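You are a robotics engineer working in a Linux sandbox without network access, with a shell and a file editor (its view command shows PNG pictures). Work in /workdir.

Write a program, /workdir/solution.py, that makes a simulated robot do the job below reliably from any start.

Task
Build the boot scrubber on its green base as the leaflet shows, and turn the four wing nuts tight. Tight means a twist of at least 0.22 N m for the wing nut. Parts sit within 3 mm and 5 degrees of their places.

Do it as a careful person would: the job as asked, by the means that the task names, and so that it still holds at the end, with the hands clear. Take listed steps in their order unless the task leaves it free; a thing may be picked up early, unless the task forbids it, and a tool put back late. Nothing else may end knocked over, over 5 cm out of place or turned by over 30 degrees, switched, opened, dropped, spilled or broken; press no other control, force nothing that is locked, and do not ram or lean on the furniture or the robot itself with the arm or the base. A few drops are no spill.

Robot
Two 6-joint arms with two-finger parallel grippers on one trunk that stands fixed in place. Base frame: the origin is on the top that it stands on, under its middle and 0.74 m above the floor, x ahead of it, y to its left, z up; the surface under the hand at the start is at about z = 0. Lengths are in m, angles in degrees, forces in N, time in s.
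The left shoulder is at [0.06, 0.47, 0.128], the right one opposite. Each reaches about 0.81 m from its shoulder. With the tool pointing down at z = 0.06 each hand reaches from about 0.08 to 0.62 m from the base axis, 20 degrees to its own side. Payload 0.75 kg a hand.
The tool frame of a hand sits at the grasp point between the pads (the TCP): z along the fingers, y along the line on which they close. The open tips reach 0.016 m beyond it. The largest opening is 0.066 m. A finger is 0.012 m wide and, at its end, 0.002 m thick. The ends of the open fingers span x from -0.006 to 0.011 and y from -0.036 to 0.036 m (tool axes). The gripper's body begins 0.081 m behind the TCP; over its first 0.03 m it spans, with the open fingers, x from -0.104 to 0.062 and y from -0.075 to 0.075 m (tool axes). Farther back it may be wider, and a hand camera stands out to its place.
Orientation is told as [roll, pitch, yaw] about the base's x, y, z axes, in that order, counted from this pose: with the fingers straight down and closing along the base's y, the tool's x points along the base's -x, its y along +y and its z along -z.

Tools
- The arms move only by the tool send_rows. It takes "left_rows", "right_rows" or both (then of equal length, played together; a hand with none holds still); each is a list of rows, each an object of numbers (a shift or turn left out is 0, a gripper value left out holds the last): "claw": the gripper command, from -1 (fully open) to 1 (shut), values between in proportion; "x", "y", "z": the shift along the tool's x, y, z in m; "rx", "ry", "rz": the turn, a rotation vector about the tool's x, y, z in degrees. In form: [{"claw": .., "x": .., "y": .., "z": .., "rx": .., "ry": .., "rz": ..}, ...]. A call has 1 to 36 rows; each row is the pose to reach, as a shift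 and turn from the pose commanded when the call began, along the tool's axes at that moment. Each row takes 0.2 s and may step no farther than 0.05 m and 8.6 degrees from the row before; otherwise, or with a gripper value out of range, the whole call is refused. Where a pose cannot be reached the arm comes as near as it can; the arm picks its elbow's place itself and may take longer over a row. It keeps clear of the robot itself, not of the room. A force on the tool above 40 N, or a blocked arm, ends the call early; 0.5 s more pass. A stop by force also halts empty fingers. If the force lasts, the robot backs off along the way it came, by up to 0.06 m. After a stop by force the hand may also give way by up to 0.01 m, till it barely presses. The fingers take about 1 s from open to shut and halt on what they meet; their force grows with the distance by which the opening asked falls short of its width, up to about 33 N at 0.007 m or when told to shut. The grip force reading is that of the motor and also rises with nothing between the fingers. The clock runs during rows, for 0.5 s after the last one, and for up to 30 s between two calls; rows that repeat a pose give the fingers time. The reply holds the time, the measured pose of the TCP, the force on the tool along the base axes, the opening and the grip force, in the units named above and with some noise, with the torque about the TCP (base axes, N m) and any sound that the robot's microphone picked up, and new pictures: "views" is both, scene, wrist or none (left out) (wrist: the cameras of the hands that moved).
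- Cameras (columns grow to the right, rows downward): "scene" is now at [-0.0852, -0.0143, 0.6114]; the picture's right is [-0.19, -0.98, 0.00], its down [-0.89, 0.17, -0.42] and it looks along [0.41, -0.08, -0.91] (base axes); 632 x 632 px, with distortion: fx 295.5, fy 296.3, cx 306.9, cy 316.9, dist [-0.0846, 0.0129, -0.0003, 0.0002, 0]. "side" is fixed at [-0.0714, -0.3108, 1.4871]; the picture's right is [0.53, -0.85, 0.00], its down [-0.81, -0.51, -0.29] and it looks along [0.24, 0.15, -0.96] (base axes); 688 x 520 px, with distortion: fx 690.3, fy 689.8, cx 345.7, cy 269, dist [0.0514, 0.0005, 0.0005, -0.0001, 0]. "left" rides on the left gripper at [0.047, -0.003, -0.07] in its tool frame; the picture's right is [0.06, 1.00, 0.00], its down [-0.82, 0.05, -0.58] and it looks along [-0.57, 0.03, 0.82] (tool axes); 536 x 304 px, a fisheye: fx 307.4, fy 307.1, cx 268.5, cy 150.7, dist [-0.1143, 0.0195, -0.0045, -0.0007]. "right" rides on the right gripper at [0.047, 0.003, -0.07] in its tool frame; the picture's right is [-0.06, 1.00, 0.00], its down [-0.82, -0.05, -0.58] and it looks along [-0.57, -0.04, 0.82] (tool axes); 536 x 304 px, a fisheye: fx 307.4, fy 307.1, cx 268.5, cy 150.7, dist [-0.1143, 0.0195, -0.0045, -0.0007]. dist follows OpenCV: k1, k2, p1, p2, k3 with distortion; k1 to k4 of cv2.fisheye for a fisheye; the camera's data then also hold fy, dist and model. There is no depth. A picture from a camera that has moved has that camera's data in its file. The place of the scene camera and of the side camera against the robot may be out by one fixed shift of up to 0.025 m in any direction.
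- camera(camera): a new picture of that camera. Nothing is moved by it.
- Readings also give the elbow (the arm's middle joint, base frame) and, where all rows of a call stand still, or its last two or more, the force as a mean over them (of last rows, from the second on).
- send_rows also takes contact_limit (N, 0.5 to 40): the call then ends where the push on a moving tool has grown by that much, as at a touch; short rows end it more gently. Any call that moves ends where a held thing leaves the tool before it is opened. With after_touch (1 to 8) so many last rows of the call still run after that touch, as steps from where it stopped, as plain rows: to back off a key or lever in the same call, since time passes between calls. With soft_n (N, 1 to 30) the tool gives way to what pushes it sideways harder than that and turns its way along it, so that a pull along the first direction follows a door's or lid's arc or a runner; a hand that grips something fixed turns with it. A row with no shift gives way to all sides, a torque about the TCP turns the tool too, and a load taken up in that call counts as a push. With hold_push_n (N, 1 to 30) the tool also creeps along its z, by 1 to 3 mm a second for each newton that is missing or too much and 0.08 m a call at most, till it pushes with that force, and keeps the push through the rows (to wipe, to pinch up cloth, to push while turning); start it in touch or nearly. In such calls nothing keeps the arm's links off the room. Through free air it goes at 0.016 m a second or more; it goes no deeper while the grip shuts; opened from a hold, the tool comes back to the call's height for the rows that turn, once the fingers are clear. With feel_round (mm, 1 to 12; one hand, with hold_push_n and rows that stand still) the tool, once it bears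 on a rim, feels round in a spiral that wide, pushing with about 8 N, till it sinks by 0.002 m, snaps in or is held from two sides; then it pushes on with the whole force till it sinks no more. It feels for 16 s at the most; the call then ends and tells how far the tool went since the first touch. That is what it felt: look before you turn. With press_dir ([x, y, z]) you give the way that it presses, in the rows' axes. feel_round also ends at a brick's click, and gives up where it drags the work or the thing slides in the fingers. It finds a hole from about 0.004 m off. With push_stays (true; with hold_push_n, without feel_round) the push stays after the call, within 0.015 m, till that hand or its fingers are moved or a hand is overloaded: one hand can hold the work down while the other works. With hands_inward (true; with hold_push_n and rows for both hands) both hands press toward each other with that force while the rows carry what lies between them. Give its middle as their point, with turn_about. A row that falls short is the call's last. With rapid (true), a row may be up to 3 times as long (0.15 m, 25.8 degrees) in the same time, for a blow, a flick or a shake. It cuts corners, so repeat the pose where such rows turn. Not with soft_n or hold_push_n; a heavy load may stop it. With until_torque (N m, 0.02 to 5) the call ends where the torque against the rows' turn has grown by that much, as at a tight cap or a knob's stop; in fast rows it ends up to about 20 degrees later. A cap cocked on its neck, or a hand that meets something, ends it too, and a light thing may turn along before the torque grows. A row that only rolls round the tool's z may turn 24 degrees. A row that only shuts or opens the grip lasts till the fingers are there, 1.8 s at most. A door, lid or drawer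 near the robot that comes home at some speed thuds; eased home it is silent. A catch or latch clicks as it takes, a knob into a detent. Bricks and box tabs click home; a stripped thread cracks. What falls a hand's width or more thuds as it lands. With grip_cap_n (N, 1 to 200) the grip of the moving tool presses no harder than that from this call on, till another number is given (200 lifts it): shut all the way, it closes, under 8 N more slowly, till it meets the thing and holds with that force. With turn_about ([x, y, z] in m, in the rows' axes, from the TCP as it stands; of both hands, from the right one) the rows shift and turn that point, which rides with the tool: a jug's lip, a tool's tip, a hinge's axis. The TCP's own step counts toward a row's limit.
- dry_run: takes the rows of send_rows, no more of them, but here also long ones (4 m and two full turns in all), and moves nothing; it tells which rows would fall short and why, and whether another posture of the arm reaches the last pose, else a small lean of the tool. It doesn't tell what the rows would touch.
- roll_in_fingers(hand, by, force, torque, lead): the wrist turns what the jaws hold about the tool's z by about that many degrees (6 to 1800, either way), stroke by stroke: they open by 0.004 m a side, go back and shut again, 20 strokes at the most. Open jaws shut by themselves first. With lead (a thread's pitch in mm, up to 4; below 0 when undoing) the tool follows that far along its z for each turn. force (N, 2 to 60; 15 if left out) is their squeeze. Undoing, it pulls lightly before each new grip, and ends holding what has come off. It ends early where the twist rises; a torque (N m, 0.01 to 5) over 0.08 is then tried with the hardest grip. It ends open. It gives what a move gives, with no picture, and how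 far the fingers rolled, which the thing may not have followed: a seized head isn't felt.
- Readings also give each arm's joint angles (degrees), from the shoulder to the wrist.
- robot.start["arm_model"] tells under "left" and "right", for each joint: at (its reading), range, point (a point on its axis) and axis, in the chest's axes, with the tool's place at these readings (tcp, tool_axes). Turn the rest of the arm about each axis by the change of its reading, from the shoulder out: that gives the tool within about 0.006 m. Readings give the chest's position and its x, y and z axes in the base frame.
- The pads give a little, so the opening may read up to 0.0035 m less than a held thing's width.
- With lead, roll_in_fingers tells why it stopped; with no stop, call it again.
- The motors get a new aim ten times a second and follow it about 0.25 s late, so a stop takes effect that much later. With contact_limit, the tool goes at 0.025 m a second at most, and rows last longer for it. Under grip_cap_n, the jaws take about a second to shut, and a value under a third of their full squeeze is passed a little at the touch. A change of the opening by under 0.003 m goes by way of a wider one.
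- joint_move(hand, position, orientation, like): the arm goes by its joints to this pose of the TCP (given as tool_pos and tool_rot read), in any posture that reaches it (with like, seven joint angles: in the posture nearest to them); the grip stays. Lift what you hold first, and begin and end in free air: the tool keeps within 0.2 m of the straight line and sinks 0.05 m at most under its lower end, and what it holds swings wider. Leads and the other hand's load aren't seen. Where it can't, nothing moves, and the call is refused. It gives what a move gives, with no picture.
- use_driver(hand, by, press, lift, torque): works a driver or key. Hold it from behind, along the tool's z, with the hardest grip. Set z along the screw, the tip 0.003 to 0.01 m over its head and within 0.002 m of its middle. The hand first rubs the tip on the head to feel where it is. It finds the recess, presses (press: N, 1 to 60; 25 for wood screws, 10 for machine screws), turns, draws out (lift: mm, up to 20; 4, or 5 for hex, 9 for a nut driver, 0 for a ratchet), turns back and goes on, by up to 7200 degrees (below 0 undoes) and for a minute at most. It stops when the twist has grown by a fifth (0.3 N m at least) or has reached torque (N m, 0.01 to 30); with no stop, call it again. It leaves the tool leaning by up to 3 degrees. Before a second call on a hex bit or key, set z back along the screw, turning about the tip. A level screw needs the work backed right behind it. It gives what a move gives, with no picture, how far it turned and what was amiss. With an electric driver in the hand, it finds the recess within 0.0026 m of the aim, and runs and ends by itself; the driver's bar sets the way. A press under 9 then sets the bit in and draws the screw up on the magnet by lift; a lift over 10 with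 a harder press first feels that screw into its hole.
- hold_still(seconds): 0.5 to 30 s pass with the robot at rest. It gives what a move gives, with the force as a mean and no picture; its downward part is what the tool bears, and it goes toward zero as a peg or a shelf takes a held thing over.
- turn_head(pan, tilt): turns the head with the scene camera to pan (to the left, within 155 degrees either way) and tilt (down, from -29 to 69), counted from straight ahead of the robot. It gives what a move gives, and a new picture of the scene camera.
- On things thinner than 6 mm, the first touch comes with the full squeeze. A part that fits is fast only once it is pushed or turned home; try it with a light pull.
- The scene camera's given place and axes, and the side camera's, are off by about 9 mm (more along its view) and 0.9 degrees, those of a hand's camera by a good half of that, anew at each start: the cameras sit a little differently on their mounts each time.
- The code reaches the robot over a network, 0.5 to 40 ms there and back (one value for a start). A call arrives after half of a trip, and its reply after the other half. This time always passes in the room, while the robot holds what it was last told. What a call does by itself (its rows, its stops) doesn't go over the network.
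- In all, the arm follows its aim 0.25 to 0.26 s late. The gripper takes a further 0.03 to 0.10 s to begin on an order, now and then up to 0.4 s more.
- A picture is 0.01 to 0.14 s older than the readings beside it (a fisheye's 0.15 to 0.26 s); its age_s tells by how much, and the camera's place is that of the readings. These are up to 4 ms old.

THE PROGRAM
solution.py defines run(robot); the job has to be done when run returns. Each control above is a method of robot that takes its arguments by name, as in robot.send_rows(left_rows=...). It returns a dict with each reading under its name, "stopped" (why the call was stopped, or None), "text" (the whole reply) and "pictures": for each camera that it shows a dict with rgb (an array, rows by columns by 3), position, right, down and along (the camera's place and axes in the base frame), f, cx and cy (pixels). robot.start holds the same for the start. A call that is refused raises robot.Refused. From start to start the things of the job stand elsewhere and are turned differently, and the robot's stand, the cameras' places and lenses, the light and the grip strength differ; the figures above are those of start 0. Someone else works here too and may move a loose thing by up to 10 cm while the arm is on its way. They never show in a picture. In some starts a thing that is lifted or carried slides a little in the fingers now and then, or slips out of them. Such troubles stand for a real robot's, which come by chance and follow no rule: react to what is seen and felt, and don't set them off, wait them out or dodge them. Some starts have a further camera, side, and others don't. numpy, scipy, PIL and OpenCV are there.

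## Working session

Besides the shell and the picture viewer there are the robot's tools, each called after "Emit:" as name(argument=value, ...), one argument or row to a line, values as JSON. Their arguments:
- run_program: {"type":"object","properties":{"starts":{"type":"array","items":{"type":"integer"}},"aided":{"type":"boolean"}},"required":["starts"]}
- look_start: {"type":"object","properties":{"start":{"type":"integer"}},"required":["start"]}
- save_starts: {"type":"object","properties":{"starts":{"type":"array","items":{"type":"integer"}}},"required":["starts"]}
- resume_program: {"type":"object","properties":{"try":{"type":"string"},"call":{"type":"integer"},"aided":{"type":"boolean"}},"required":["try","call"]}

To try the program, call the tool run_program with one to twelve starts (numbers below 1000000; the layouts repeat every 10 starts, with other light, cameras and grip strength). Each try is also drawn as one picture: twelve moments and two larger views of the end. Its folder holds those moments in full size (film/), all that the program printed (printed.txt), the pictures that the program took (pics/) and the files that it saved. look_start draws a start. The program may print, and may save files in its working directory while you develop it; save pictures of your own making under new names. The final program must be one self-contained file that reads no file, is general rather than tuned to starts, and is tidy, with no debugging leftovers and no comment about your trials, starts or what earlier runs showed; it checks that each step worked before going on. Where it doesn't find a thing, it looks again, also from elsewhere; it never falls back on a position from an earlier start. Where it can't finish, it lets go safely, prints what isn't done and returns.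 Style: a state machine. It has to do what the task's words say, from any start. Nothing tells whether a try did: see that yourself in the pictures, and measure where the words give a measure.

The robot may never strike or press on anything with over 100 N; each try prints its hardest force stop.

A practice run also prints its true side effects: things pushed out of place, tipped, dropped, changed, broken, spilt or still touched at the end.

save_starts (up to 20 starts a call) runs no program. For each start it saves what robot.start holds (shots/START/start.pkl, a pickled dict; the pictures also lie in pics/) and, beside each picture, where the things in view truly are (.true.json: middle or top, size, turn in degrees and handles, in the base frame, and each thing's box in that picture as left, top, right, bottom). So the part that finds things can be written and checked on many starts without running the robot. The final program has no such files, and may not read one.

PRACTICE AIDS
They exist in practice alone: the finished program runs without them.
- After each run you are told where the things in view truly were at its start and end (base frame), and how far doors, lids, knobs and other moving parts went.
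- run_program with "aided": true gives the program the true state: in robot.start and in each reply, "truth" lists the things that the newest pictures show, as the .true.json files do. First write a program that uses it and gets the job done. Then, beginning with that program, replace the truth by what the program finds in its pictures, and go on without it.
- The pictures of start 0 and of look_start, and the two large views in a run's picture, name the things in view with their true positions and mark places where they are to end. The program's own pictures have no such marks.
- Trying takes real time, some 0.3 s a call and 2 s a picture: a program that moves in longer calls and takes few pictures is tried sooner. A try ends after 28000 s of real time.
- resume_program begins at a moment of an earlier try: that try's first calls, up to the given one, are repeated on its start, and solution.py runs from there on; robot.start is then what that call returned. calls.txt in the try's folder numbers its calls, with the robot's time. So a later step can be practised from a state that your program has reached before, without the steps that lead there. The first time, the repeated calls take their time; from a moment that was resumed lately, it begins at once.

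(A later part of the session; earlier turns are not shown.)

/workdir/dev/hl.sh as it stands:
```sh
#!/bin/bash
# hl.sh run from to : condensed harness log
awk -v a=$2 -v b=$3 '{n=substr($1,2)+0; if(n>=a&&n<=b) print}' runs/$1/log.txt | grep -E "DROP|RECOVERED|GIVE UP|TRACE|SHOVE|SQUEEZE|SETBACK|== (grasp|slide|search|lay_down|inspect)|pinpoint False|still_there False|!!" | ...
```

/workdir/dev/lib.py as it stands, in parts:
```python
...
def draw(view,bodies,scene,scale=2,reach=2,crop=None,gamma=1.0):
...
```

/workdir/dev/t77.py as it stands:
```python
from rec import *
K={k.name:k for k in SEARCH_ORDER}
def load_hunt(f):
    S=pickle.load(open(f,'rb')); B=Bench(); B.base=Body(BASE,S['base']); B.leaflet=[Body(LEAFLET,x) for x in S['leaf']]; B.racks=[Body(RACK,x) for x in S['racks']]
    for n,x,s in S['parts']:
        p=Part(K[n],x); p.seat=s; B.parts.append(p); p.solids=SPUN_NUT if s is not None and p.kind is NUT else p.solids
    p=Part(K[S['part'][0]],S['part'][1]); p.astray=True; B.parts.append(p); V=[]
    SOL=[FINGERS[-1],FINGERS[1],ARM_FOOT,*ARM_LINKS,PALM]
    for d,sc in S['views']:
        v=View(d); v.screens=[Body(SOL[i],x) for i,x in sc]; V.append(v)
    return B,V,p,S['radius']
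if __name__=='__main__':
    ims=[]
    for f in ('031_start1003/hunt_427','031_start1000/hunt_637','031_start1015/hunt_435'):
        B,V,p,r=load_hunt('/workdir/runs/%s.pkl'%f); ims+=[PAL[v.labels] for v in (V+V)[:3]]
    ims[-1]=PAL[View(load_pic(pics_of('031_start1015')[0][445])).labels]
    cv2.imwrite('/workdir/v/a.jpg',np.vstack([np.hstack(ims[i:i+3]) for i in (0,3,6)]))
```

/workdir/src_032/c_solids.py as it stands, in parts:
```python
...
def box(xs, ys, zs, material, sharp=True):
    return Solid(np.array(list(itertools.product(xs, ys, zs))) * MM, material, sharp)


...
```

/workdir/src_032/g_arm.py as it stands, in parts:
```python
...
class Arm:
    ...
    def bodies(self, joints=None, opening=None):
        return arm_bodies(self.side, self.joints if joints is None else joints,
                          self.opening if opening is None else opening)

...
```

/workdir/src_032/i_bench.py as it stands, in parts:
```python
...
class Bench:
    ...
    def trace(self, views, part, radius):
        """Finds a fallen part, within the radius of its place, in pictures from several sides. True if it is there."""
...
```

```bash
cd /workdir; cat dev/t49.py; ls runs/032_start1028/*.pkl | grep hunt; ls runs/032_start1025/*.pkl | grep hunt; cat > dev/t82.py <<'E'
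from t77 import *
ims=[]
for f in sys.argv[1:]:
    B,V,p,r=load_hunt('/workdir/runs/%s.pkl'%f); box={}
    def tr(fr,ev,arg):
        if ev=='return' and fr.f_code.co_name=='trace': box.update(fr.f_locals)
    sys.setprofile(tr); ok=B.trace(V,p,r); sys.setprofile(None)
    T=box['trials']; print(f,ok,np.round([t[0] for t in T],2)); p.frame=max(T,key=lambda t:t[0])[1]
    ims.append(np.hstack([draw(v,[p],B.bodies(),1.2) for v in (V+V)[:3]]))
cv2.imwrite('/workdir/v/a.jpg',np.vstack(ims))
E
cd dev; python3 t82.py 032_start1028/hunt_346 032_start1028/hunt_369 032_start1025/hunt_432
```

```text
from rec import *
run=sys.argv[1]; P=pics_of(run)[0]
ims=[cv2.imread(P[int(c)]) for c in sys.argv[2:]]
h=max(i.shape[0] for i in ims)
rows=[np.hstack([np.pad(i,((0,h-i.shape[0]),(0,0),(0,0))) for i in ims[k:k+3]]) for k in range(0,len(ims),3)]
w=max(r.shape[1] for r in rows)
cv2.imwrite('/workdir/v/a.jpg',np.vstack([np.pad(r,((0,0),(0,w-r.shape[1]),(0,0))) for r in rows]),[1,88])
runs/032_start1028/hunt_346.pkl
runs/032_start1028/hunt_369.pkl
runs/032_start1028/hunt_391.pkl
runs/032_start1028/hunt_429.pkl
runs/032_start1028/hunt_530.pkl
runs/032_start1028/hunt_574.pkl
runs/032_start1028/hunt_622.pkl
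runs/032_start1028/hunt_647.pkl
runs/032_start1025/hunt_229.pkl
runs/032_start1025/hunt_251.pkl
runs/032_start1025/hunt_403.pkl
runs/032_start1025/hunt_432.pkl
032_start1028/hunt_346 True [ 0.66  0.67  0.67  0.47  0.48  0.48 -0.91  0.16  0.59 -0.02 -0.36 -0.08 -0.99  0.15  0.58 -0.03 -0.17  0.03]
032_start1028/hunt_369 False [ 0.4   0.22  0.26  0.43  0.31  0.33 -0.29 -0.31  0.15 -0.17 -0.2  -0.25 -0.38 -0.06  0.22  0.02  0.04 -0.23]
032_start1025/hunt_432 True [ 0.59  0.65  0.71  0.51  0.43  0.62 -0.16  0.86  0.26  0.91]
```

View /workdir/v/a.jpg

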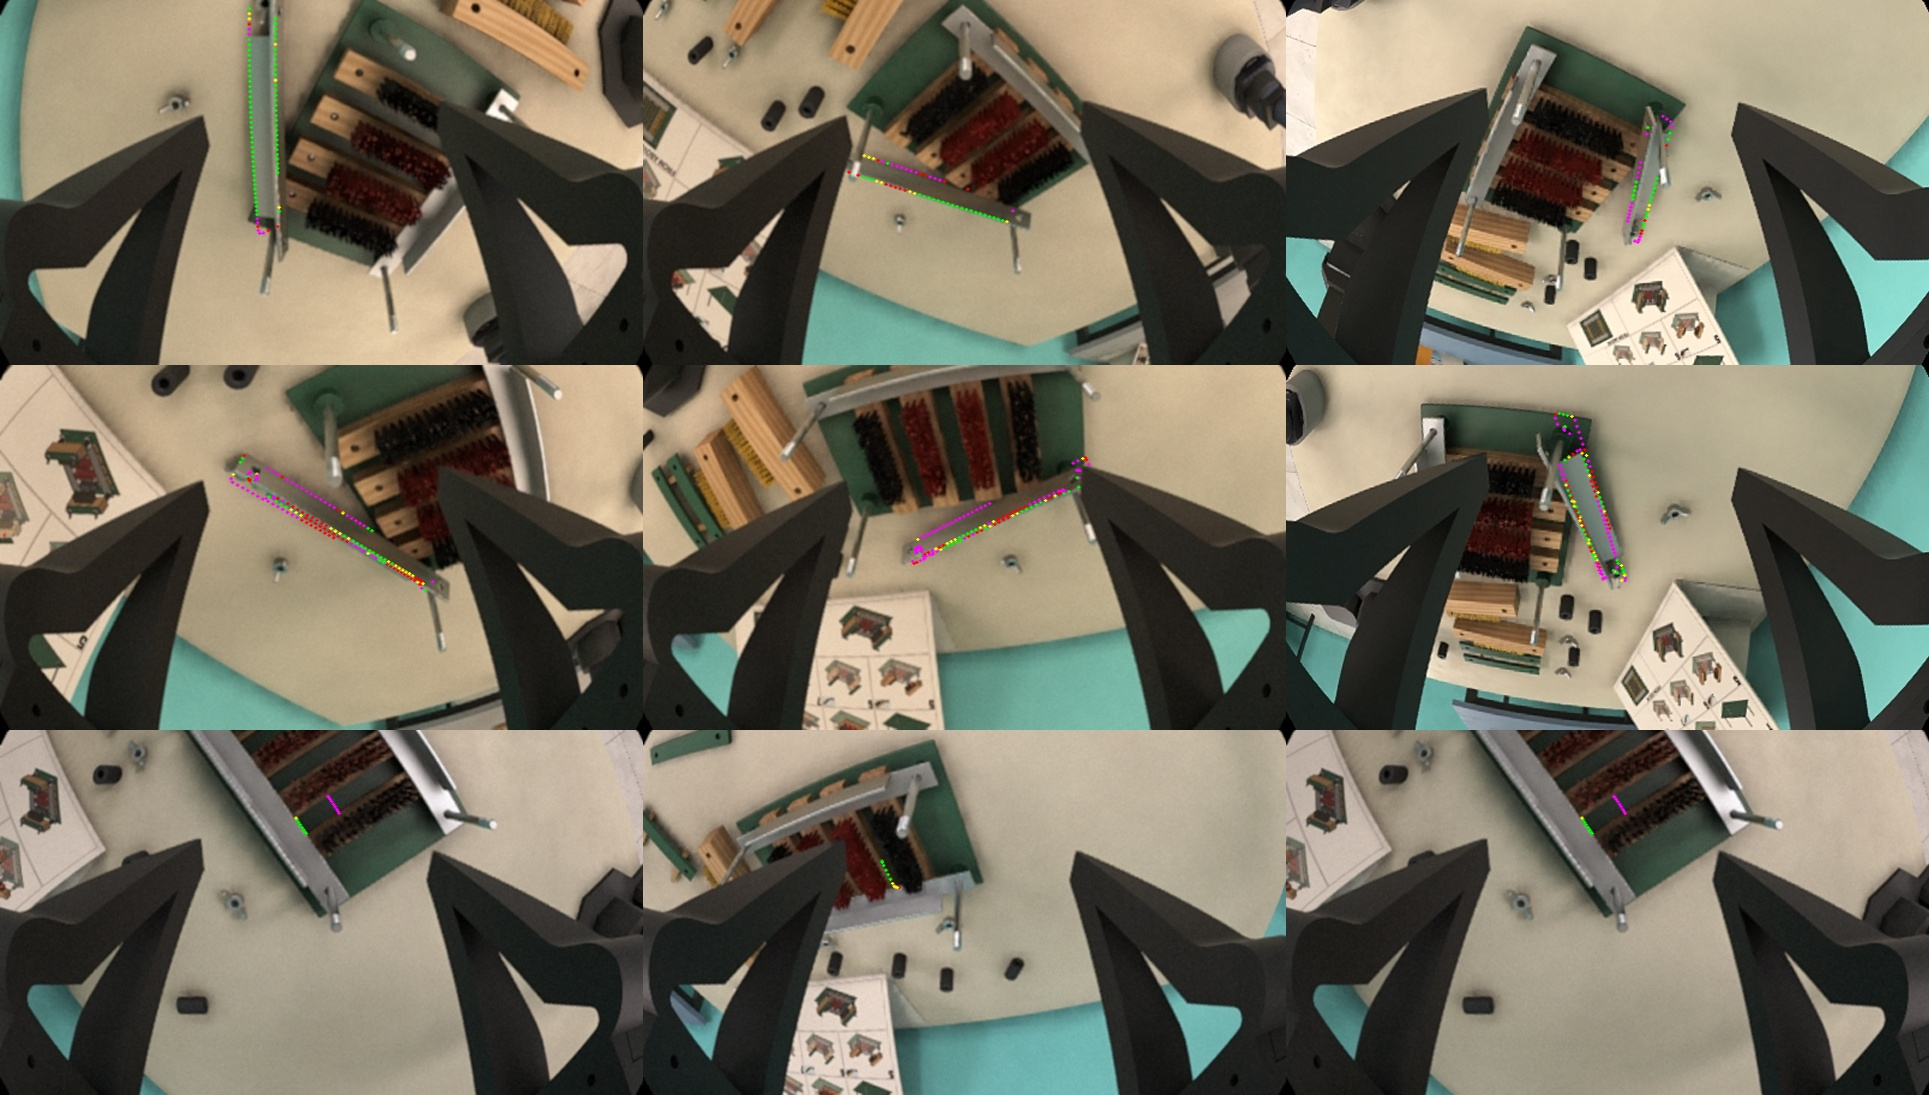

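```bash
cd /workdir; for d in runs/032_start*; do s=${d##*start}; grep -E "SHOVE \(|SQUEEZE \(" $d/log.txt | sed -E 's/\[([0-9]+).*/\1/' | while read a; do echo "--- $s"; dev/hl.sh 032_start$s $a $((a+45)) | grep -v "None" | head -7; done; done | cut -c1-120; grep -h SETBACK runs/032_start*/log.txt | sed -E 's/.*SETBACK //' | sort | uniq -c | sort -rn; grep -n "def share" -A8 src/d_vision.py
```

```text
--- 1021
[244 553] SQUEEZE (([-0., 0., -3., 0., -0., 0.]), 40, ([24., 0., 4.]))
[244 553] == grasp right cover strip - tilt 26 at [281. -38. 6.] 1 to [ 120. -325.]
[263 597] == lay_down
[269 615] == inspect right cover strip seat 0 tilt 0 at [ 295. -284. 0.] 177 to [266. -11.]
[271 621] == grasp right cover strip seat 0 tilt 0 at [ 281. -275. 13.] 177 to [266. -11.]
[279 635] RECOVERED cover strip
[279 635] SETBACK bring ('put it down') 
--- 1021
[429 1030] SQUEEZE (([-2., -2., -3., 0., -0., 0.]), 44, ([ 2., 0., 18.]))
[429 1030] == grasp right spacer tube - tilt 30 at [184. 134. 20.] -165 to [ 80. -100.]
[433 1050] still_there False
[433 1050] SETBACK grasp ('the spacer tube has been moved') 
[451 1111] TRACE spacer tube False 4 [184. 134. 20.] up [-1. -0. 0.]
[456 1138] == inspect right spacer tube seat 2 tilt 8 at [ 439. -436. 0.] 0 to [334. -11.]
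[458 1145] == grasp right spacer tube seat 2 tilt 8 at [ 432. -433. -2.] -2 to [334. -11.]
--- 1021
[610 1603] SQUEEZE (([-2., 0., -3., -8., -0., 0.]), 20, ([0., 2., 6.]))
[610 1603] == grasp left wing nut - tilt 8 at [241. 5. 17.] 137 to [ 80. 125.]
[622 1636] == lay_down
[630 1664] == inspect left wing nut seat 0 tilt 0 at [ 80. 125. 0.] -90 to [198. -12.]
[633 1674] == grasp left wing nut - tilt 0 at [ 85. 124. 8.] -90 to [160. 325.]
[641 1693] == lay_down
[648 1717] == inspect right wing nut seat 0 tilt 0 at [ 375. -412. 0.] 0 to [198. -12.]
--- 1022
[676 1756] SQUEEZE (([-0., 0., -3., 8., 0., 0.]), 40, ([56., 0., 4.]))
[676 1756] == grasp right cover strip - tilt 36 at [ 304. -197. 14.] -6 to [ 100. -200.]
[679 1771] still_there False
[679 1771] SETBACK grasp ('the cover strip has been moved') 
[693 1824] TRACE cover strip True 3 [ 303. -204. 7.] up [-0.05 -0.18 0.98]
[699 1847] SQUEEZE (([ 0., 0., -3., -8., -0., -0.]), 40, ([56., 0., 4.]))
[699 1847] == grasp right cover strip - tilt 26 at [ 303. -204. 7.] -7 to [ 100. -200.]
--- 1022
[699 1847] SQUEEZE (([ 0., 0., -3., -8., -0., -0.]), 40, ([56., 0., 4.]))
[699 1847] == grasp right cover strip - tilt 26 at [ 303. -204. 7.] -7 to [ 100. -200.]
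[709 1871] SETBACK grasp ('the fingers did not close on the cover strip') 
[728 1932] TRACE cover strip True 3 [ 303. -206. -0.] up [-0. 0. 1.]
--- 1023
[253 596] SHOVE (([-90., -1., 0.]), ([101., 8., 2.]))
[253 596] == slide right cover strip - tilt 0 at [314. -1. -1.] 1 to [234. -2.]
[270 658] TRACE cover strip True 3 [237. -5. -1.] up [ 0. -0. 1.]
[275 680] == grasp left cover strip seat 1 tilt 0 at [237. -5. -1.] 2 to [313. 263.]
[288 714] RECOVERED cover strip
[288 714] SETBACK bring ('put it down') 
[288 714] == lay_down
--- 1023
[459 1211] SHOVE (([50., -0., 0.]), ([-101., -0., 2.]))
[459 1211] == slide left cover strip - tilt 0 at [329. 294. 1.] 0 to [369. 294.]
[464 1229] !! send_rows stopped in row 7 (left hand): the force on the tool changed by as much as was asked; the c {} []
[471 1249] TRACE cover strip True 2 [329. 293. 3.] up [-0. -0.32 0.95]
[474 1259] SHOVE (([130., -0., 0.]), ([-101., 2., -2.]))
[474 1259] == slide left cover strip - tilt 0 at [329. 293. 3.] 0 to [449. 293.]
[478 1277] !! send_rows stopped in row 10 (left hand): the force on the tool changed by as much as was asked; the {} []
--- 1023
[474 1259] SHOVE (([130., -0., 0.]), ([-101., 2., -2.]))
[474 1259] == slide left cover strip - tilt 0 at [329. 293. 3.] 0 to [449. 293.]
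[478 1277] !! send_rows stopped in row 10 (left hand): the force on the tool changed by as much as was asked; the {} []
[479 1279] !! send_rows stopped in row 7 (left hand): the force on the tool changed by as much as was asked; the c {} []
[486 1300] TRACE cover strip True 2 [329. 294. 0.] up [ 0. -0. 1.]
[489 1309] SHOVE (([-90., 0., 0.]), ([-101., 0., 2.]))
[489 1309] == slide left cover strip - tilt 0 at [329. 294. 0.] 180 to [249. 294.]
--- 1023
[489 1309] SHOVE (([-90., 0., 0.]), ([-101., 0., 2.]))
[489 1309] == slide left cover strip - tilt 0 at [329. 294. 0.] 180 to [249. 294.]
[502 1358] TRACE cover strip True 2 [250. 301. 0.] up [-0. 0. 1.]
[505 1369] == grasp left cover strip seat 1 tilt 0 at [250. 301. 0.] 0 to [313. 263.]
[515 1393] RECOVERED cover strip
[515 1393] SETBACK bring ('put it down') 
[515 1393] == lay_down
--- 1024
[242 574] SQUEEZE (([-10., -2., -3., -24., -0., -0.]), 40, ([56., 0., 4.]))
[242 574] == grasp right cover strip - tilt 36 at [326. -98. 12.] -2 to [ 80. -125.]
[245 588] still_there False
[245 588] SETBACK grasp ('the cover strip has been moved') 
[263 648] TRACE cover strip False 4 [326. -98. 12.] up [-0.02 -0.08 1. ]
[268 675] == inspect right cover strip seat 0 tilt 0 at [ 345. -336. 0.] 177 to [320. -68.]
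[270 682] == grasp right cover strip seat 0 tilt 0 at [ 334. -331. 12.] 178 to [320. -68.]
--- 1024
[355 925] SHOVE (([ -15., -129., 0.]), ([144., 5., 8.]))
[355 925] == slide left scraper bar - tilt 0 at [475. 57. 21.] 83 to [461. -63.]
[375 1004] TRACE scraper bar True 3 [447. 17. 29.] up [-0.01 -0.69 -0.72]
[380 1027] == grasp right scraper bar - tilt 36 at [447. 17. 29.] 81 to [120. 175.]
[386 1047] SETBACK grasp ('the fingers did not get down') 
--- 1024
[408 1127] SQUEEZE (([-0., 0., -3., 8., 0., 0.]), 16, ([-108., -0., 2.]))
[408 1127] == grasp left scraper bar - tilt 8 at [462. 14. 10.] -99 to [400. 275.]
[423 1166] == lay_down
[430 1186] == inspect left scraper bar seat 1 tilt 8 at [400. 275. 0.] -45 to [390. 43.]
[432 1191] == grasp left scraper bar seat 1 tilt 8 at [393. 269. -1.] -41 to [390. 43.]
[440 1208] RECOVERED scraper bar
[442 1214] DROP scraper bar [373. 75. 217.] from base [ 51. 32. 216.]
--- 1025
[234 545] SQUEEZE (([-0., 0., -3., 8., -0., 0.]), 37, ([56., 0., 3.]))
[234 545] == grasp right cover strip - tilt 16 at [ 339. -101. -0.] -1 to [ 120. -100.]
[237 563] still_there False
[237 563] SETBACK grasp ('the cover strip has been moved') 
[251 616] TRACE cover strip True 3 [ 339. -100. -0.] up [-0. 0. 1.]
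[257 639] SQUEEZE (([ 0., 0., -3., -8., 0., 0.]), 34, ([56., 0., 3.]))
[257 639] == grasp right cover strip - tilt 16 at [ 339. -100. -0.] -2 to [ 140. -100.]
--- 1025
[257 639] SQUEEZE (([ 0., 0., -3., -8., 0., 0.]), 34, ([56., 0., 3.]))
[257 639] == grasp right cover strip - tilt 16 at [ 339. -100. -0.] -2 to [ 140. -100.]
[269 673] == lay_down
[275 690] == inspect right cover strip seat 0 tilt 0 at [ 140. -100. 0.] 68 to [318. -58.]
[277 692] == grasp right cover strip seat 0 tilt 0 at [ 140. -100. -1.] 69 to [318. -58.]
[284 706] RECOVERED cover strip
[284 706] SETBACK bring ('put it down') 
--- 1028
[432 1158] SQUEEZE (([-0., 0., -3., -0., 0., 0.]), 40, ([-56., 0., 2.]))
[432 1158] == grasp right cover strip - tilt 8 at [ 304. -294. 6.] -179 to [ 140. -250.]
[449 1197] == lay_down
[455 1213] == inspect right cover strip seat 0 tilt 0 at [ 140. -250. 0.] -112 to [ 316. -265.]
[457 1216] == grasp right cover strip seat 0 tilt 0 at [ 141. -251. 0.] 68 to [ 316. -265.]
[464 1229] RECOVERED cover strip
[464 1229] SETBACK bring ('put it down') 
--- 1028
[539 1445] SQUEEZE (([ 0., -0., -3., -8., -0., 0.]), 20, ([0., 2., 6.]))
[539 1445] == grasp right wing nut - tilt 16 at [263. -10. 8.] -59 to [ 160. -100.]
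[549 1468] == lay_down
[555 1488] == grasp right wing nut - tilt 0 at [ 439. -113. 8.] 145 to [140. 50.]
[559 1499] still_there False
[559 1499] SETBACK grasp ('the wing nut has been moved') 
[574 1554] TRACE wing nut True 3 [ 426. -107. 8.] up [ 0.37 -0.93 0.01]
--- 1028
[627 1742] SQUEEZE (([-2., 0., -3., -0., 0., 0.]), 20, ([ 0., -1., 6.]))
[627 1742] == grasp right wing nut - tilt 45 at [408. -74. 17.] -47 to [ 160. -100.]
[630 1758] still_there False
[630 1758] SETBACK grasp ('the wing nut has been moved') 
[647 1811] TRACE wing nut True 3 [399. -69. 40.] up [ 0.1 -0.8 -0.6]
[653 1833] == grasp right wing nut - tilt 45 at [399. -69. 40.] -67 to [220. 25.]
[656 1845] still_there False
--- 1029
[573 1473] SQUEEZE (([-0., 0., -3., 0., -0., 0.]), 34, ([-56., 0., 4.]))
[573 1473] == grasp right cover strip - tilt 36 at [308. -95. 4.] 2 to [ 140. -100.]
[588 1511] == lay_down
[591 1521] !! send_rows {} ['right hand out of reach, approached as far as the arm can']
[592 1522] !! send_rows {} ['right hand out of reach, approached as far as the arm can']
[595 1526] == inspect left cover strip seat 1 tilt 0 at [ 140. -100. 0.] -67 to [315. 163.]
[600 1556] == grasp left cover strip seat 1 tilt 0 at [ 141. -103. -1.] 113 to [315. 163.]
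     54 bring Setback('dropped on purpose') 
     43 bring Setback('took another') 
     14 bring Setback('put it down') 
      7 grasp Setback('the scraper bar has been moved') 
      4 grasp Setback('the wing nut has been moved') 
      3 grasp Setback('the cover strip has been moved') 
      2 grasp Setback('the spacer tube has been moved') 
      2 grasp Setback('the fingers did not get down') 
      2 grasp Setback('the fingers did not close on the cover strip') 
      1 grasp Setback('the red sole brush has slipped out') 
      1 grasp Setback('the fingers met something') 
      1 grasp Setback('the fingers did not close on the spacer tube') 
      1 grasp Setback('the cover strip has slipped out') 
      1 align Setback('the scraper bar is not seen in the fingers') 
300:def share(support, nearly=False):
301-    """The part of the outline looked for that was found."""
302-    return support[..., 2 * nearly].sum() / (support[..., 1].sum() + 3)
303-
304-
```

```bash
cd /workdir; grep -E "slipped out|not seen in the fingers|met something|did not get down" runs/032_start*/log.txt | sed -E 's/runs\/032_start([0-9]+)\/log.txt:\[([0-9]+).*/\1 \2/' | while read s a; do echo "--- $s"; dev/hl.sh 032_start$s $((a-25)) $((a+40)) | grep -v None | head -9; done | cut -c1-130; grep -n "" runs/032_start1029/log.txt | grep -E "^\S+\[(58[6-9]|59[0-5]) " | cut -c1-170
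```

```text
--- 1022
[123 269] == inspect left red sole brush seat 0 tilt 8 at [283. 228. 0.] 158 to [308. -71.]
[126 273] == grasp left red sole brush seat 0 tilt 8 at [284. 229. -0.] 162 to [308. -71.]
[133 287] SETBACK grasp ('the red sole brush has slipped out') 
[150 350] TRACE red sole brush True 3 [266. 237. -0.] up [0. 0. 1.]
[155 374] == grasp left red sole brush seat 0 tilt 8 at [266. 237. -0.] 163 to [308. -71.]
--- 1023
[193 417] == inspect right cover strip seat 0 tilt 16 at [ 197. -296. 0.] 10 to [312. 39.]
[195 424] == grasp right cover strip seat 0 tilt 16 at [ 194. -292. 14.] 11 to [312. 39.]
[202 438] !! send_rows stopped in row 11 (right hand): the held thing left the tool; the commanded pose is now th {} []
[202 438] SETBACK grasp ('the cover strip has slipped out') 
[214 476] TRACE cover strip True 2 [ 179. -292. 14.] up [-0. 0. 1.]
[217 485] == grasp right cover strip seat 0 tilt 16 at [ 179. -292. 14.] -161 to [312. 39.]
[228 513] DROP cover strip [314. 1. 69.] from base [ 1. -150. 68.]
--- 1023
[545 1475] DROP side brush [261. 314. 122.] from base [-53. 163. 121.]
[557 1511] TRACE side brush True 2 [313. 313. 0.] up [0. 0. 1.]
[560 1521] == grasp left side brush - tilt 26 at [313. 313. 0.] -174 to [320. 400.]
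[565 1541] !! send_rows stopped in row 10 (left hand): the force on the tool changed by as much as was asked; the {} []
[565 1541] SETBACK grasp ('the fingers met something') 
[580 1587] TRACE side brush True 2 [316. 316. 0.] up [0. 0. 1.]
[583 1598] == grasp left side brush seat 1 tilt 16 at [316. 316. 0.] -175 to [313. 263.]
[588 1612] SETBACK grasp ('the fingers did not get down') 
[605 1657] TRACE side brush True 2 [317. 313. 1.] up [0. 0. 1.]
--- 1023
[565 1541] !! send_rows stopped in row 10 (left hand): the force on the tool changed by as much as was asked; the {} []
[565 1541] SETBACK grasp ('the fingers met something') 
[580 1587] TRACE side brush True 2 [316. 316. 0.] up [0. 0. 1.]
[583 1598] == grasp left side brush seat 1 tilt 16 at [316. 316. 0.] -175 to [313. 263.]
[588 1612] SETBACK grasp ('the fingers did not get down') 
[605 1657] TRACE side brush True 2 [317. 313. 1.] up [0. 0. 1.]
[608 1666] == grasp left side brush seat 1 tilt 16 at [317. 313. 1.] -175 to [313. 263.]
[621 1695] RECOVERED side brush
[621 1695] SETBACK bring ('put it down') 
--- 1024
[375 1004] TRACE scraper bar True 3 [447. 17. 29.] up [-0.01 -0.69 -0.72]
[380 1027] == grasp right scraper bar - tilt 36 at [447. 17. 29.] 81 to [120. 175.]
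[386 1047] SETBACK grasp ('the fingers did not get down') 
[403 1103] TRACE scraper bar True 3 [462. 14. 10.] up [-0.01 0.8 -0.59]
[408 1127] SQUEEZE (([-0., 0., -3., 8., 0., 0.]), 16, ([-108., -0., 2.]))
[408 1127] == grasp left scraper bar - tilt 8 at [462. 14. 10.] -99 to [400. 275.]
[423 1166] == lay_down
--- 1032
[384 1018] == lay_down
[392 1045] == inspect right scraper bar seat 0 tilt 0 at [ 80. -100. 0.] 45 to [241. -49.]
[394 1052] == grasp right scraper bar seat 0 tilt 0 at [ 96. -85. -0.] 45 to [241. -49.]
[401 1068] RECOVERED scraper bar
[407 1084] SETBACK align ('the scraper bar is not seen in the fingers') 
[409 1091] == lay_down
[423 1138] == inspect left scraper bar - tilt 0 at [ 85. -98. 13.] -91 to [ 80. 150.]
[426 1154] == grasp left scraper bar seat 0 tilt 8 at [ 97. -99. -1.] -91 to [241. -49.]
920:[586 1506 c143]      glide r z 81.6 err [-0.4 -1.9 -1.7 -0.2  0.2 -0.2] F [0.6, -0.5, -3.4] o 27.0 
921:[587 1508 c143]      glide r z 99.9 err [-0.5 -1.1 -1.7 -0.2  0.2 -0.2] F [0.6, -0.6, -3.6] o 27.0 
922:[588 1511 c143]      glide r z 118.3 err [-0.5 -1.6 -1.7 -0.2  0.2 -0.3] F [0.8, 0.4, -3.4] o 27.0 
923:[588 1511 c143] == lay_down
924:[591 1521 c143] !! send_rows  {} ['right hand out of reach, approached as far as the arm can']
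925:[591 1521 c143]      glide r z 27.1 err [-0.6  0.1 16.7  0.2  0.1  0.1] F [0.2, 1.2, 1.6] o 27.0 
926:[592 1522 c143] !! send_rows  {} ['right hand out of reach, approached as far as the arm can']
927:[592 1522 c143]      glide r z 21.1 err [-0.7  0.  22.6  0.2  0.1  0.1] F [1.0, 0.8, 1.2] o 27.0 
928:[593 1523 c143]      open r 40.0 -> 40.0
929:[595 1526 c143]      glide r z 87.6 err [ 0.3 -0.6 -1.2 -0.4 -0.2 -0.1] F [0.1, -10.6, -1.7] o 40.0 
930:[595 1526 c143] == choose
931:[595 1526 c143] == inspect left cover strip seat 1 tilt 0 at [ 140. -100.    0.] -67 to [315. 163.]
```

```bash
cd /workdir; awk '{n=substr($1,2)+0; if(n>=392&&n<=440) print}' runs/032_start1032/log.txt | grep -v "glide\|open" | cut -c1-190 | head -60; ls runs/032_start1032/ | grep -E "^d(39[4-9]|40[0-9])" | head -30 | tr '\n' ' '
```

```text
[392 1045 c88] == choose
[392 1045 c88] == inspect right scraper bar seat 0 tilt 0 at [  80. -100.    0.] 45 to [241. -49.]
[393 1052 c89]   go_and_see r True
[394 1052 c89]    fit d394_5_try_posture.jpg 107/253 | 0.0 -0.7 -0.1 -0.2 -0.0 -0.5
[394 1052 c89]    fit d394_6_try_posture.jpg 39/269 | 0.2 -1.4 -0.0 0.0 0.0 -0.5
[394 1052 c89]    fit d394_7_try_posture.jpg 47/199 | -0.2 -0.2 0.0 0.0 -0.0 -0.7
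[394 1052 c90]    fit d394_8_try_posture.jpg 58/169 | 0.3 -0.2 -0.0 -0.0 -0.0 0.1
[394 1052 c90]    fit d394_9_try_posture.jpg 77/179 | 1.4 0.2 0.0 0.0 0.0 -0.1
[394 1052 c90]    fit d394_0_try_posture.jpg 53/184 | -0.8 -0.4 -0.0 0.0 0.0 0.6
[394 1052 c90]   pinpoint True [ 95.6 -85.2  -0.1] 45.3
[394 1052 c90] == grasp right scraper bar seat 0 tilt 0 at [ 96. -85.  -0.] 45 to [241. -49.]
[396 1057 c90]    fit d396_1_still_there.jpg 55/174 | -0.0 0.0 -0.0 -0.0 -0.0 0.2
[396 1057 c90]   still_there True
[401 1068 c90] == bring
[401 1068 c90] RECOVERED scraper bar
[405 1084 c91]   go_and_see l True
[405 1084 c91] == align
[407 1084 c91]    fit d407_2_register.jpg 135/182 19/37 15/39 22/23 20/23 | -0.1 0.0 -0.6 0.1 0.1 -0.1
[407 1084 c91]    fit d407_3_register.jpg 135/182 19/37 15/39 22/23 20/23 | -0.1 0.0 -0.5 0.1 0.1 -0.1
[407 1084 c92]    fit d407_4_measure_held.jpg 65/181 28/198 27/60 29/33 20/54 28/46 0/0 134/182 19/39 15/40 23/24 20/23 | 0.8 -0.0 0.3 -0.0 0.2 0.1 | -0.0 -0.4 -0.3 -0.3 -1.2 -0.0 | -0.0 -0.
[407 1084 c92]    fit d407_5_measure_held.jpg 65/181 28/198 27/60 29/33 20/54 28/46 0/0 134/182 19/39 15/40 23/24 20/23 | 0.8 -0.1 0.3 -0.0 0.2 0.1 | 0.0 -0.4 -0.3 -0.3 -1.2 -0.0 | -0.0 -0.0
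[407 1084 c92]    fit d407_6_measure_held.jpg 104/221 29/185 27/60 29/33 19/49 27/42 0/0 141/187 18/37 14/36 21/21 20/26 | 0.8 -0.2 0.1 -0.1 0.2 0.1 | -0.5 -0.0 -1.3 0.1 -0.1 0.1 | -0.0 -0.1
[407 1084 c92]    fit d407_7_measure_held.jpg 105/222 27/186 27/60 29/33 19/49 27/42 0/0 141/188 19/37 15/36 21/21 20/26 | 0.8 -0.2 0.1 -0.1 0.2 0.1 | -0.4 -0.0 -1.4 0.1 -0.2 0.1 | -0.0 -0.1
[407 1084 c93]    fit d407_8_measure_held.jpg 62/165 33/197 27/60 29/33 20/54 27/46 0/0 128/177 18/39 15/40 23/24 20/23 | 0.7 -0.1 0.2 -0.0 0.2 0.2 | -0.6 -0.4 -0.6 -0.2 -0.6 -0.0 | -0.1 -0.
[407 1084 c93]    fit d407_9_measure_held.jpg 63/169 31/197 28/60 29/34 21/54 29/46 0/0 132/180 19/39 16/40 23/24 20/23 | 1.3 -0.0 0.3 -0.0 0.1 0.1 | 1.9 -0.4 -0.3 -0.3 -1.0 -0.0 | 0.1 -0.0 
[407 1084 c94]    fit d407_0_measure_held.jpg 100/218 31/193 27/60 29/33 19/49 28/42 0/0 136/180 19/37 15/36 21/21 20/26 | 0.8 0.0 0.0 -0.0 0.2 0.2 | -0.5 -0.0 -1.5 0.1 -0.3 0.1 | -0.0 -0.1 
[407 1084 c94]    fit d407_1_measure_held.jpg 101/217 33/194 27/60 29/33 19/49 27/42 0/0 136/180 19/37 15/36 21/21 20/26 | 0.8 0.0 0.0 -0.0 0.2 0.2 | -0.5 -0.0 -1.4 0.1 -0.3 0.1 | -0.0 -0.0 
[407 1084 c94]   held 0.32 True from target [  0.4  -7.8 158.5 -19.2  -0.3  -0.3] in hand [  9.3   0.1  -9.5   0.1 -19.4   0.1]
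[407 1084 c94] SETBACK align Setback('the scraper bar is not seen in the fingers') 
[407 1084 c94] == recover
[409 1091 c94] == lay_down
[414 1103 c94] == choose
[414 1103 c94] == review
[420 1131 c96]    fit d420_2_track_base.jpg 130/151 23/23 18/18 18/18 22/23 | 0.0 -0.1 0.0 0.0 0.0 -0.0
[420 1131 c96]   track_base True [309.13 -48.95   1.2 ] 0.16
[420 1131 c96] == choose
[421 1134 c97]    fit d421_3_track_base.jpg 127/151 23/23 18/18 18/18 21/23 | 0.0 0.1 0.0 0.0 -0.0 0.0
[421 1134 c97]   track_base True [309.13 -48.95   1.2 ] 0.16
[423 1138 c98] stock sid(287,-244) sid(294,-328) cov(291,-516) cov(279,-448) scr(85,-97) scr(397,424) spa(381,-566) spa(415,-309) spa(466,-420) spa(505,-170) win(471,-348) win(419,-472) win(
[423 1138 c98] == inspect left scraper bar seat None tilt 0 at [ 85. -98.  13.] -91 to [ 80. 150.]
[425 1154 c99]   go_and_see l True
[426 1154 c99]    fit d426_4_try_posture.jpg 166/289 | 0.8 -0.1 -0.7 0.2 0.2 -0.3
[426 1154 c99]    fit d426_5_try_posture.jpg 110/270 | -0.3 1.4 -1.0 -0.1 -0.0 0.9
[426 1154 c99]   pinpoint True [ 96.9 -98.7  -0.7] -90.9
[426 1154 c99] == grasp left scraper bar seat 0 tilt 8 at [ 97. -99.  -1.] -91 to [241. -49.]
[428 1159 c99]    fit d428_6_still_there.jpg 86/119 | 0.0 0.5 -0.2 0.0 -0.0 0.2
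[428 1159 c99]   still_there True
[439 1178 c99] == bring
d394_0_try_posture.jpg d394_5_try_posture.jpg d394_6_try_posture.jpg d394_7_try_posture.jpg d394_8_try_posture.jpg d394_9_try_posture.jpg d396_1_still_there.jpg d407_0_measure_held.jpg d407_1_measure_held.jpg d407_2_register.jpg d407_3_register.jpg d407_4_measure_held.jpg d407_5_measure_held.jpg d407_6_measure_held.jpg d407_7_measure_held.jpg d407_8_measure_held.jpg d407_9_measure_held.jpg 
```

```bash
cd /workdir/runs/032_start1032; python3 - <<'E'
import cv2,numpy as np
a=[cv2.imread(f) for f in ('d394_5_try_posture.jpg','d396_1_still_there.jpg','d407_6_measure_held.jpg')]
cv2.imwrite('/workdir/v/a.jpg',np.vstack([np.hstack(a[:2]),a[2]]))
E
```

```text
(no output)
```

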